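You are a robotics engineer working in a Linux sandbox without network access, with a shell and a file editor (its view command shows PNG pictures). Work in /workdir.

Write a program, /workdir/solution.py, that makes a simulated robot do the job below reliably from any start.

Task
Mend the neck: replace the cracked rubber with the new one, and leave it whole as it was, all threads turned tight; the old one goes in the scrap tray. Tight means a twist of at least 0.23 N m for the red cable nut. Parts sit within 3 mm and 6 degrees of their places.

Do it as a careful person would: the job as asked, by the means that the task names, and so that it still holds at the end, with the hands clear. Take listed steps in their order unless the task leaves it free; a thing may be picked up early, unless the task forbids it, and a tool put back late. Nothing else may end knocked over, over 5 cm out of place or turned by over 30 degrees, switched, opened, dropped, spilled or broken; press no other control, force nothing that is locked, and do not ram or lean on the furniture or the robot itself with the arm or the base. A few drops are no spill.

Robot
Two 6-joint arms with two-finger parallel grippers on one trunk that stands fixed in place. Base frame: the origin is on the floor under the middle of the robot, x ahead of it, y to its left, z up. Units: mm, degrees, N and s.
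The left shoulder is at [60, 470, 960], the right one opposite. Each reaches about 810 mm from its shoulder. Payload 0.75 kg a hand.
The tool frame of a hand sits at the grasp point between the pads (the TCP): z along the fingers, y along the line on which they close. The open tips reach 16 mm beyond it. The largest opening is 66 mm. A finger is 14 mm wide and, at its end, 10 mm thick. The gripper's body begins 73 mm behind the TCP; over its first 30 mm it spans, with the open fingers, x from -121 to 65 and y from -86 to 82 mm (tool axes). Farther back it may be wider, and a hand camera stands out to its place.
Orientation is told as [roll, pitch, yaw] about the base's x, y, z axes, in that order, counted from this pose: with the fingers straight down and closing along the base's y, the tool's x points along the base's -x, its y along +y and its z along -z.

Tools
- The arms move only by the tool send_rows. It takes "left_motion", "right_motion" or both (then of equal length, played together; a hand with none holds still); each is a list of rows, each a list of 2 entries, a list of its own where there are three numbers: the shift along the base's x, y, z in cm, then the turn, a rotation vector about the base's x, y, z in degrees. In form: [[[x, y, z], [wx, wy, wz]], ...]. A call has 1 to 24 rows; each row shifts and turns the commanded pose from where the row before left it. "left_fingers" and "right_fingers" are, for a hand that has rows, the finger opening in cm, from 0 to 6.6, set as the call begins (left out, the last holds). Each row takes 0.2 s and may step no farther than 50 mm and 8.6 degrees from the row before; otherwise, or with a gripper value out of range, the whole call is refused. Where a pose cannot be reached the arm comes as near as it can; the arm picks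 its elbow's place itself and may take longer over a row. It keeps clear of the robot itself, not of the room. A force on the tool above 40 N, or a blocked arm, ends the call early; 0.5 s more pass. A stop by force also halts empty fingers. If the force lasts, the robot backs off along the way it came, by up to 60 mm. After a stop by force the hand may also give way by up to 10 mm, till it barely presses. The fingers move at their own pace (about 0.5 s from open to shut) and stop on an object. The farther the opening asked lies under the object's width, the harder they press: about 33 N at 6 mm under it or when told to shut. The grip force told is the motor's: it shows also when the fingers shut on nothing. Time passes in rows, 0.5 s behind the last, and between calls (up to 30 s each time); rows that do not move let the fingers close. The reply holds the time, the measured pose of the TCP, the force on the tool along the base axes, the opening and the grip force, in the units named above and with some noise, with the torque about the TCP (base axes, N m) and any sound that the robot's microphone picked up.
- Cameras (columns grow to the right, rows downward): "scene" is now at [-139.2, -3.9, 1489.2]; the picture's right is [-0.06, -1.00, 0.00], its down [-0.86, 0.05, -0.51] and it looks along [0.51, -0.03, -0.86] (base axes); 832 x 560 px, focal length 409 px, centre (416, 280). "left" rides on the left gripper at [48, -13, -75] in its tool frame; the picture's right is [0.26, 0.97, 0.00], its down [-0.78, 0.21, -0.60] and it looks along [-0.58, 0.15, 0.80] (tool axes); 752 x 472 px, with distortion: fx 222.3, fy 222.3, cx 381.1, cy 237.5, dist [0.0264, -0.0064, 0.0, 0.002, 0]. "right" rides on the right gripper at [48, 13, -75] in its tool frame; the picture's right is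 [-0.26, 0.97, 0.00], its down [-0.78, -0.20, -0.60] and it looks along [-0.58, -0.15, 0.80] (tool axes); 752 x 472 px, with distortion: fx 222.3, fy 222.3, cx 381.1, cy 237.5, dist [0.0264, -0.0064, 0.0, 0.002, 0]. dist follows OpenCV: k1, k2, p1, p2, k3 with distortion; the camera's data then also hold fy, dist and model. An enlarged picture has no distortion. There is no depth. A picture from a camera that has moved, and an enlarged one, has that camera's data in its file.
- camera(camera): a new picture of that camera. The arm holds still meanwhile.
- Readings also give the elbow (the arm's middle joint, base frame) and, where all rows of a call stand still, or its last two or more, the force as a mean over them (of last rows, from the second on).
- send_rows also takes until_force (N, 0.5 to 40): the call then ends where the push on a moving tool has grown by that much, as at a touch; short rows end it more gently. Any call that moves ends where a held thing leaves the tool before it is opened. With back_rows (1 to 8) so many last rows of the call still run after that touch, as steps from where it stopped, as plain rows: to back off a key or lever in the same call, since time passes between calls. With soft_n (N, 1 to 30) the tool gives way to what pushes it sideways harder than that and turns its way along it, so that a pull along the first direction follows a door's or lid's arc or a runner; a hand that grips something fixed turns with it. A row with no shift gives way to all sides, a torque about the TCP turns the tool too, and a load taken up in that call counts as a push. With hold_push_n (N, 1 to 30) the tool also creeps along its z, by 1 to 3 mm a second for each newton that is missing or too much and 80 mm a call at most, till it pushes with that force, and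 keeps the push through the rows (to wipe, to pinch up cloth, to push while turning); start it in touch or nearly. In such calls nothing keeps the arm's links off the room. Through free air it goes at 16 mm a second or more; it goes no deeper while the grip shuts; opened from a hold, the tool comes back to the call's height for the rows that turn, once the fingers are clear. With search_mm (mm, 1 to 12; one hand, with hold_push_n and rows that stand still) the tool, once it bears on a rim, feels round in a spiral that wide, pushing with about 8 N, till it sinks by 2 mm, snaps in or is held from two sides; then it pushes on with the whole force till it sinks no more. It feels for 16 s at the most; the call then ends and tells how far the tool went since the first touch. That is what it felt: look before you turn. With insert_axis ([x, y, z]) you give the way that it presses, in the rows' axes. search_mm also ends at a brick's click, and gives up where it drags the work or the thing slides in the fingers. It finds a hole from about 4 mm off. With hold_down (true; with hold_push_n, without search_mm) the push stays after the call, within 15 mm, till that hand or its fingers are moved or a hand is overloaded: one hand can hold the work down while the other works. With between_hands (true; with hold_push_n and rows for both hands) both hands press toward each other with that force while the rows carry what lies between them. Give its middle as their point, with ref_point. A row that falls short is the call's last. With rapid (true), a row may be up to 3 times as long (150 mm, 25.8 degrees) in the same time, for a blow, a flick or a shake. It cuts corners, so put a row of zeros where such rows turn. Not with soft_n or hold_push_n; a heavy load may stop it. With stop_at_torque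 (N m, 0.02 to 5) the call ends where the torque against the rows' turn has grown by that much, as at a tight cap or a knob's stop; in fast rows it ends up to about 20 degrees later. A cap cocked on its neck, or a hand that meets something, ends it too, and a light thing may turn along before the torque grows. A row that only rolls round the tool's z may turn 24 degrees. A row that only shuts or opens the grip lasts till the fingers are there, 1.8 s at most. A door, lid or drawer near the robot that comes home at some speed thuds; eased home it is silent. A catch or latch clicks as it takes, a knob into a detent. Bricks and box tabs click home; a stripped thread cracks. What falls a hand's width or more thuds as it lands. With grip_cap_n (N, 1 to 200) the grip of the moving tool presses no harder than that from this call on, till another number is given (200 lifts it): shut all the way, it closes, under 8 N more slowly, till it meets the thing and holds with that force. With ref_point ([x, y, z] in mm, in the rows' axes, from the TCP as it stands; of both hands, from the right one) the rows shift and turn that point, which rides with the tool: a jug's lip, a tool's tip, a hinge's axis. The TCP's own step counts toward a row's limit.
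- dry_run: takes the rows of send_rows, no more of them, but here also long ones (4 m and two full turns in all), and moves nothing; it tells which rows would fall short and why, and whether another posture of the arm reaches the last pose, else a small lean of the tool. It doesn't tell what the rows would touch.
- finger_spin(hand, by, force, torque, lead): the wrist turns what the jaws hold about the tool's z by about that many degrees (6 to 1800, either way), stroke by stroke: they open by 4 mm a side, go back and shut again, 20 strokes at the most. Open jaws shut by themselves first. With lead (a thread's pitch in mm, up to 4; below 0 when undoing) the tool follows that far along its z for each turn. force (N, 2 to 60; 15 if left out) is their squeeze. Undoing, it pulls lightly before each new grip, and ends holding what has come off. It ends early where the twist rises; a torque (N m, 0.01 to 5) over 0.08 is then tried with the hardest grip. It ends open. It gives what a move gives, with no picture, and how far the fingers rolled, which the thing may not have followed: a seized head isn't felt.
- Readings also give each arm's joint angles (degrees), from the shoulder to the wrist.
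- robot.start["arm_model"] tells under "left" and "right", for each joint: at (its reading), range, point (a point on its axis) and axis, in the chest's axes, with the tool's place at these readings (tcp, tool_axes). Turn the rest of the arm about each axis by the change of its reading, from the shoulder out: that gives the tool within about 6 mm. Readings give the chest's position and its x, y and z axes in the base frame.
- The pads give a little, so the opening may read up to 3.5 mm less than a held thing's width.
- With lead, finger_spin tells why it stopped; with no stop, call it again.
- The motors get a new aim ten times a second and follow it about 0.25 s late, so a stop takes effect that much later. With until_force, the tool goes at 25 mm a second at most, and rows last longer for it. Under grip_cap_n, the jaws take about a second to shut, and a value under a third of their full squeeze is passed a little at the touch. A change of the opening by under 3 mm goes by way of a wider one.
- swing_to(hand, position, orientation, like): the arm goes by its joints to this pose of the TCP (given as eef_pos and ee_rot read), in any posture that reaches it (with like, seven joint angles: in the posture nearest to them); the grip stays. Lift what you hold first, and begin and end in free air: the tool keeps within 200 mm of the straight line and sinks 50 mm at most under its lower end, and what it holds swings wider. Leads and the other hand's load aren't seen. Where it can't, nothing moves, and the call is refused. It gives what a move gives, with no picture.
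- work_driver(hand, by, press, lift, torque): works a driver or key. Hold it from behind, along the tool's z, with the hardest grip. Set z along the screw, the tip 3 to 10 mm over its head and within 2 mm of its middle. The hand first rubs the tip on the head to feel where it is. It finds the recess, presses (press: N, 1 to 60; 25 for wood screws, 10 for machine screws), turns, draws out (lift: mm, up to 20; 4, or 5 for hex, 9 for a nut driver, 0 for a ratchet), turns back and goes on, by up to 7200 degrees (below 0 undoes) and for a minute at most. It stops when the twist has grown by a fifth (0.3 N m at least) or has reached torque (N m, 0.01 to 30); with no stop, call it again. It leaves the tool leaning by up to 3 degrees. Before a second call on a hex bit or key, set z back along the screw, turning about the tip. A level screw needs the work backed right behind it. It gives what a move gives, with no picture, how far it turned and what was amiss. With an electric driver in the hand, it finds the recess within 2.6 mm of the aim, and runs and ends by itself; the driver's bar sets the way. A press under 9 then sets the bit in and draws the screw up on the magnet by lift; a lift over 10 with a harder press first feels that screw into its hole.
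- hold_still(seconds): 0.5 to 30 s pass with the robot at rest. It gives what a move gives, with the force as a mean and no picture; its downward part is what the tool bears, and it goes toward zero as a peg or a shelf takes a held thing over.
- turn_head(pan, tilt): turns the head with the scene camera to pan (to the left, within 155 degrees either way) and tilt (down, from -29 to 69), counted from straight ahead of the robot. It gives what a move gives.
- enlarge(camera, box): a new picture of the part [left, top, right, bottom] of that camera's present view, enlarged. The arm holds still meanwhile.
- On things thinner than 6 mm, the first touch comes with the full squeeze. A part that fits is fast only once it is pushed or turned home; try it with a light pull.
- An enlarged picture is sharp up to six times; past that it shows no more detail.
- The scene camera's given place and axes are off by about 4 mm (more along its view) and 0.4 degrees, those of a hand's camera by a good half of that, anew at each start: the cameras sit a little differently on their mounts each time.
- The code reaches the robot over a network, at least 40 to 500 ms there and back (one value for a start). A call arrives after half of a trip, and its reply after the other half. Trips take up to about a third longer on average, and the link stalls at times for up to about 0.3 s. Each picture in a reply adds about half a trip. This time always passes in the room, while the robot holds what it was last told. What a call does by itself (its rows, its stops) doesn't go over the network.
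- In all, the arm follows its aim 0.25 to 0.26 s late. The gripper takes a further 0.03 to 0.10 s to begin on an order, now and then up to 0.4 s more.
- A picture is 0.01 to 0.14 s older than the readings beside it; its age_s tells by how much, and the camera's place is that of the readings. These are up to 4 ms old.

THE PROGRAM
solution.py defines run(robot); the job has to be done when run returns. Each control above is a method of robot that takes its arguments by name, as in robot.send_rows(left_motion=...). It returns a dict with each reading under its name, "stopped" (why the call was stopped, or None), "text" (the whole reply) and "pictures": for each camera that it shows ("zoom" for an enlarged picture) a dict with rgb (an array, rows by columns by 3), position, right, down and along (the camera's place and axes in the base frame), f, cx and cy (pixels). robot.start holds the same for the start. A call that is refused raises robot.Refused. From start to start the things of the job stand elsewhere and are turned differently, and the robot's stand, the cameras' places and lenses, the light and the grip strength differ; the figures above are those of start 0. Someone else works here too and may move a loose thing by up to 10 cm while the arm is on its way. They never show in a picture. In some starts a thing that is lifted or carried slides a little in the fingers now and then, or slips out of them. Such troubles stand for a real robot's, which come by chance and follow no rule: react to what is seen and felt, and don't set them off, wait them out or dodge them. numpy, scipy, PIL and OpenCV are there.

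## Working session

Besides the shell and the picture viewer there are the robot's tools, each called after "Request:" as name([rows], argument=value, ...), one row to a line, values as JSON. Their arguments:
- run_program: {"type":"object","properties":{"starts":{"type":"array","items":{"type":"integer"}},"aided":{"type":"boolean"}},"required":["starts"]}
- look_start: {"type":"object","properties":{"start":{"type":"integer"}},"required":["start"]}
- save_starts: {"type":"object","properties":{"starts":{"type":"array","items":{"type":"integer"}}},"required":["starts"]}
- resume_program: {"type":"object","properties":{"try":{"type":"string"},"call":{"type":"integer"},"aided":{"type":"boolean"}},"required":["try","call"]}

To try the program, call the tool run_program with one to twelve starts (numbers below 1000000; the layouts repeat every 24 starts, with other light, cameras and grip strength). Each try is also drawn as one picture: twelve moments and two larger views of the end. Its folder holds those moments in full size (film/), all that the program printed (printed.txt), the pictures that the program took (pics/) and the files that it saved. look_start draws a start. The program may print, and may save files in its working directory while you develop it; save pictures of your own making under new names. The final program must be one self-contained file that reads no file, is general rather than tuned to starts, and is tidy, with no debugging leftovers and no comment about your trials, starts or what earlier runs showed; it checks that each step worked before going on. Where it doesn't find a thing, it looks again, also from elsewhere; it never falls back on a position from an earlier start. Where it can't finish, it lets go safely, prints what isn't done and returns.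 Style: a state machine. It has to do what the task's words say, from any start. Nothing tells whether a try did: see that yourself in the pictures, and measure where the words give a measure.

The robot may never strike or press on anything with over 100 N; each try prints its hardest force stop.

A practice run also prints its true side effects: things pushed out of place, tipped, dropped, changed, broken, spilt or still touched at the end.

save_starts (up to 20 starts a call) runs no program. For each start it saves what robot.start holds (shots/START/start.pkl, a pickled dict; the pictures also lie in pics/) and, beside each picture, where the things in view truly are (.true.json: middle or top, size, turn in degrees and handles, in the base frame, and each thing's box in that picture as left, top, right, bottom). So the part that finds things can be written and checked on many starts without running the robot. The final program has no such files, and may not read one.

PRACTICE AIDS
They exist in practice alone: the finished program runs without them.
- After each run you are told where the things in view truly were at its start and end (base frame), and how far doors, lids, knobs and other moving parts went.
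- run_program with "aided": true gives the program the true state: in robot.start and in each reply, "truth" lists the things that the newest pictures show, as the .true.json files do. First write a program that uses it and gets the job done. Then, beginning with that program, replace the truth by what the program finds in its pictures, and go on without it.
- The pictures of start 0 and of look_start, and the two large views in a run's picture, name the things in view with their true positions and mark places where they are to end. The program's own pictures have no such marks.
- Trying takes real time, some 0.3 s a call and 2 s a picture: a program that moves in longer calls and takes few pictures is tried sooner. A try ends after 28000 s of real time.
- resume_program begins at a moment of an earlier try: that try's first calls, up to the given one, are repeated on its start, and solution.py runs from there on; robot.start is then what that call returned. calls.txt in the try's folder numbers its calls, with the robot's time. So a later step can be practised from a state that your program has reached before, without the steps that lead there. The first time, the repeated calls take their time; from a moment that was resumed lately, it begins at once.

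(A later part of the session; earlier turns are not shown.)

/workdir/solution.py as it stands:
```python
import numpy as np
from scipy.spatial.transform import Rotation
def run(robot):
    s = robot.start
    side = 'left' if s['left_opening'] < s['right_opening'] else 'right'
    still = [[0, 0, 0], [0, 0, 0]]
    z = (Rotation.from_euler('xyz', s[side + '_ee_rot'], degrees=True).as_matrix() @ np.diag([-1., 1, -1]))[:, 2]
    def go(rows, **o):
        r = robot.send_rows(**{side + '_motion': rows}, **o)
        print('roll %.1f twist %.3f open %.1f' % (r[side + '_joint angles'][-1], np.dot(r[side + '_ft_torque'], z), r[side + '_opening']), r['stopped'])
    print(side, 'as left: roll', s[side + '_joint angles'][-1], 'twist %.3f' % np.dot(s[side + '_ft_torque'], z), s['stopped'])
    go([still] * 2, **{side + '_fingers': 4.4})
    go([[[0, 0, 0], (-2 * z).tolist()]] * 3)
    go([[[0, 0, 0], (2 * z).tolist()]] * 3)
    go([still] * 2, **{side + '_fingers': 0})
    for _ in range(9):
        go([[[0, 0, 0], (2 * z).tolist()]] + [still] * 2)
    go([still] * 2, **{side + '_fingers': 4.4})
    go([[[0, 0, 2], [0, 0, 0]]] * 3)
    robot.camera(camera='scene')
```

Request:
resume_program(try="031_start1015", call=390)

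```text
start 1015: the program ran to its end; ended at 868 s after 16 calls; force stops 0; side effects: none; picture: runs/033_start1015/film.png
truly, at the start (base frame, mm): rubber middle [385.0, -27.0, 780.0], turned -90.0 degrees; neck disc middle [385.0, -27.0, 792.0], turned -90.0 degrees; rubber middle [385.0, -27.0, 805.0], turned -90.0 degrees; neck disc middle [385.0, -27.0, 817.0], turned -90.0 degrees; rubber middle [413.0, 95.0, 748.0], turned 48.0 degrees; neck disc middle [385.0, -27.0, 842.0], turned -90.0 degrees; rubber middle [385.0, -27.0, 855.0], turned -90.0 degrees; blue head plate middle [385.0, -27.0, 869.0], turned -90.0 degrees; cable bushing middle [385.0, -27.0, 882.0], turned -90.0 degrees; red cable nut middle [385.0, -27.0, 897.0], turned -90.0 degrees; cracked rubber middle [385.0, -27.0, 830.0], turned -90.0 degrees; neck scrap top [425.0, -172.0, 744.0], turned -90.0 degrees; load cell middle [419.0, 273.0, 758.0], turned -90.0 degrees; brown mailer right inner wall middle [279.0, 290.0, 741.0], turned to -0.0 degrees (shut 90.0, open 0.0); brown mailer right wall top middle [279.0, 317.0, 741.0], turned to -0.0 degrees (shut 90.0, open 0.0); scrap tray middle [425.0, -172.0, 752.0], turned -90.0 degrees
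truly, at the end (base frame, mm): rubber middle [385.0, -27.0, 780.0], turned -90.0 degrees; neck disc middle [385.0, -27.0, 792.0], turned -90.0 degrees; rubber middle [385.0, -27.0, 804.0], turned -90.0 degrees; neck disc middle [385.0, -27.0, 817.0], turned -90.0 degrees; rubber middle [386.0, -27.0, 829.0], turned 38.0 degrees; neck disc middle [385.0, -27.0, 842.0], turned -90.0 degrees; rubber middle [385.0, -27.0, 854.0], turned -76.0 degrees; blue head plate middle [385.0, -27.0, 868.0], turned -80.0 degrees; cable bushing middle [385.0, -27.0, 881.0], turned -90.0 degrees; red cable nut middle [385.0, -27.0, 897.0], turned 59.0 degrees; cracked rubber middle [426.0, -173.0, 752.0], turned -105.0 degrees; neck scrap top [425.0, -172.0, 744.0], turned -90.0 degrees; scrap tray middle [425.0, -172.0, 752.0], turned -90.0 degrees; leaflet middle [648.0, -4.0, 873.0], turned -89.0 degrees; brown mailer front wall middle [211.0, 443.0, 741.0], turned to 0.0 degrees (shut 90.0, open 0.0); brown mailer middle [279.0, 443.0, 741.0], turned -90.0 degrees
truly, parts that move: brown mailer right inner wall turns from 90 (shut) to 0 (open) degrees: -0 at the start, -0 to -0 on the way, -0 at the end; brown mailer right wall top turns from 90 (shut) to 0 (open) degrees: -0 at the start, -0 to -0 on the way, -0 at the end; brown mailer right front ear turns from 90 (shut) to 0 (open) degrees: -0 at the start, -0 to -0 on the way, -0 at the end; brown mailer right outer wall turns from 90 (shut) to 0 (open) degrees: -0 at the start, -0 to -0 on the way, -0 at the end; brown mailer front wall turns from 90 (shut) to 0 (open) degrees: 0 at the start, 0 to 0 on the way, 0 at the end; brown mailer right lid wing turns from 90 (shut) to 0 (open) degrees: 0 at the start, 0 to 0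 on the way, 0 at the end; brown mailer right back ear turns from 90 (shut) to 0 (open) degrees: 0 at the start, 0 to 0 on the way, 0 at the end
right as left: roll -79.9 twist 0.047 stopped in row 4 (right hand): the torque grew by the amount asked; the commanded pose is now the measured one
roll -80.3 twist 0.039 open 44.5 None
roll -86.0 twist -0.020 open 44.5 None
roll -80.8 twist 0.030 open 44.5 None
roll -80.7 twist -0.142 open 28.6 None
roll -80.5 twist -0.276 open 28.6 None
roll -79.4 twist -0.479 open 28.6 None
roll -77.2 twist -0.479 open 28.6 None
roll -75.0 twist -0.402 open 28.7 None
roll -72.8 twist -0.410 open 28.9 None
roll -70.7 twist -0.331 open 28.9 None
roll -68.3 twist -0.329 open 28.9 None
roll -66.2 twist -0.258 open 28.9 None
roll -63.5 twist -0.199 open 28.8 None
roll -62.2 twist 0.001 open 43.9 None
roll -62.3 twist -0.019 open 43.9 None
```

```bash
cd /workdir && cp dev/final_030.py solution.py
md5sum solution.py runs/030_start1000/solution.py runs/031_start1023/solution.py; python3 -m py_compile solution.py && echo compiles
echo "-- file access / leftovers:"; grep -n -i -E "open\(|pickle|imwrite|imread|truth|note\(|debug|trial|TODO|start [0-9]" solution.py
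echo "-- comments and prints:"; grep -n -E "#|print\(" solution.py
echo "-- setbacks in the 24 tries:"; grep -H -E "Setback|Not done" runs/03[01]_start*/printed.txt | cut -c1-130; grep -l "The neck is mended" runs/03[01]_start*/printed.txt | wc -l
```

```text
348d8d7086279c6ff167ad899cd160b0  solution.py
348d8d7086279c6ff167ad899cd160b0  runs/030_start1000/solution.py
348d8d7086279c6ff167ad899cd160b0  runs/031_start1023/solution.py
compiles
-- file access / leftovers:
-- comments and prints:
12:# ---------------------------------------------------------------- the things (mm)
36:# Usual colour of each surface, then how much its brightness and its hue vary.
142:# ---------------------------------------------------------------- seeing
601:# ---------------------------------------------------------------- the head and the arms
946:# ---------------------------------------------------------------- the bench
1232:# ---------------------------------------------------------------- the job
1265:    # ------------------------------------------------------------ moving about
1358:    # ------------------------------------------------------------ looking
1420:        colour = 'plate' if part is RUBBER else part.colour  # its sheen can make black rubber as light as the plate
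1447:    # ------------------------------------------------------------ the nut
1504:    # ------------------------------------------------------------ the states
1719:        # An arm that presses down yields away from its shoulder, so it first aims a little short of the rod.
1773:        print('The neck is mended and the cracked rubber lies in the scrap tray.')
1823:        print('Not done:', '; '.join(undone) or 'the result could not be checked')
1827:        print(f'Setback in {state.__name__}: {trouble}')
-- setbacks in the 24 tries:
runs/030_start1008/printed.txt:Setback in fetch: the fingers did not get the rubber
runs/030_start1009/printed.txt:Setback in lay_down: stopped in row 14 (left hand): the held thing left the tool; the commanded pos
runs/031_start1012/printed.txt:Setback in fetch: the neck disc is not where it was seen
runs/031_start1014/printed.txt:Setback in tighten: the thread has not taken
runs/031_start1015/printed.txt:Setback in tighten: stopped in row 6 (right hand): the held thing left the tool; the commanded pose
runs/031_start1016/printed.txt:Setback in fetch: the fingers did not get the cable nut
runs/031_start1018/printed.txt:Setback in take_off: stopped in row 10 (left hand): the held thing left the tool; the commanded pos
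24
```

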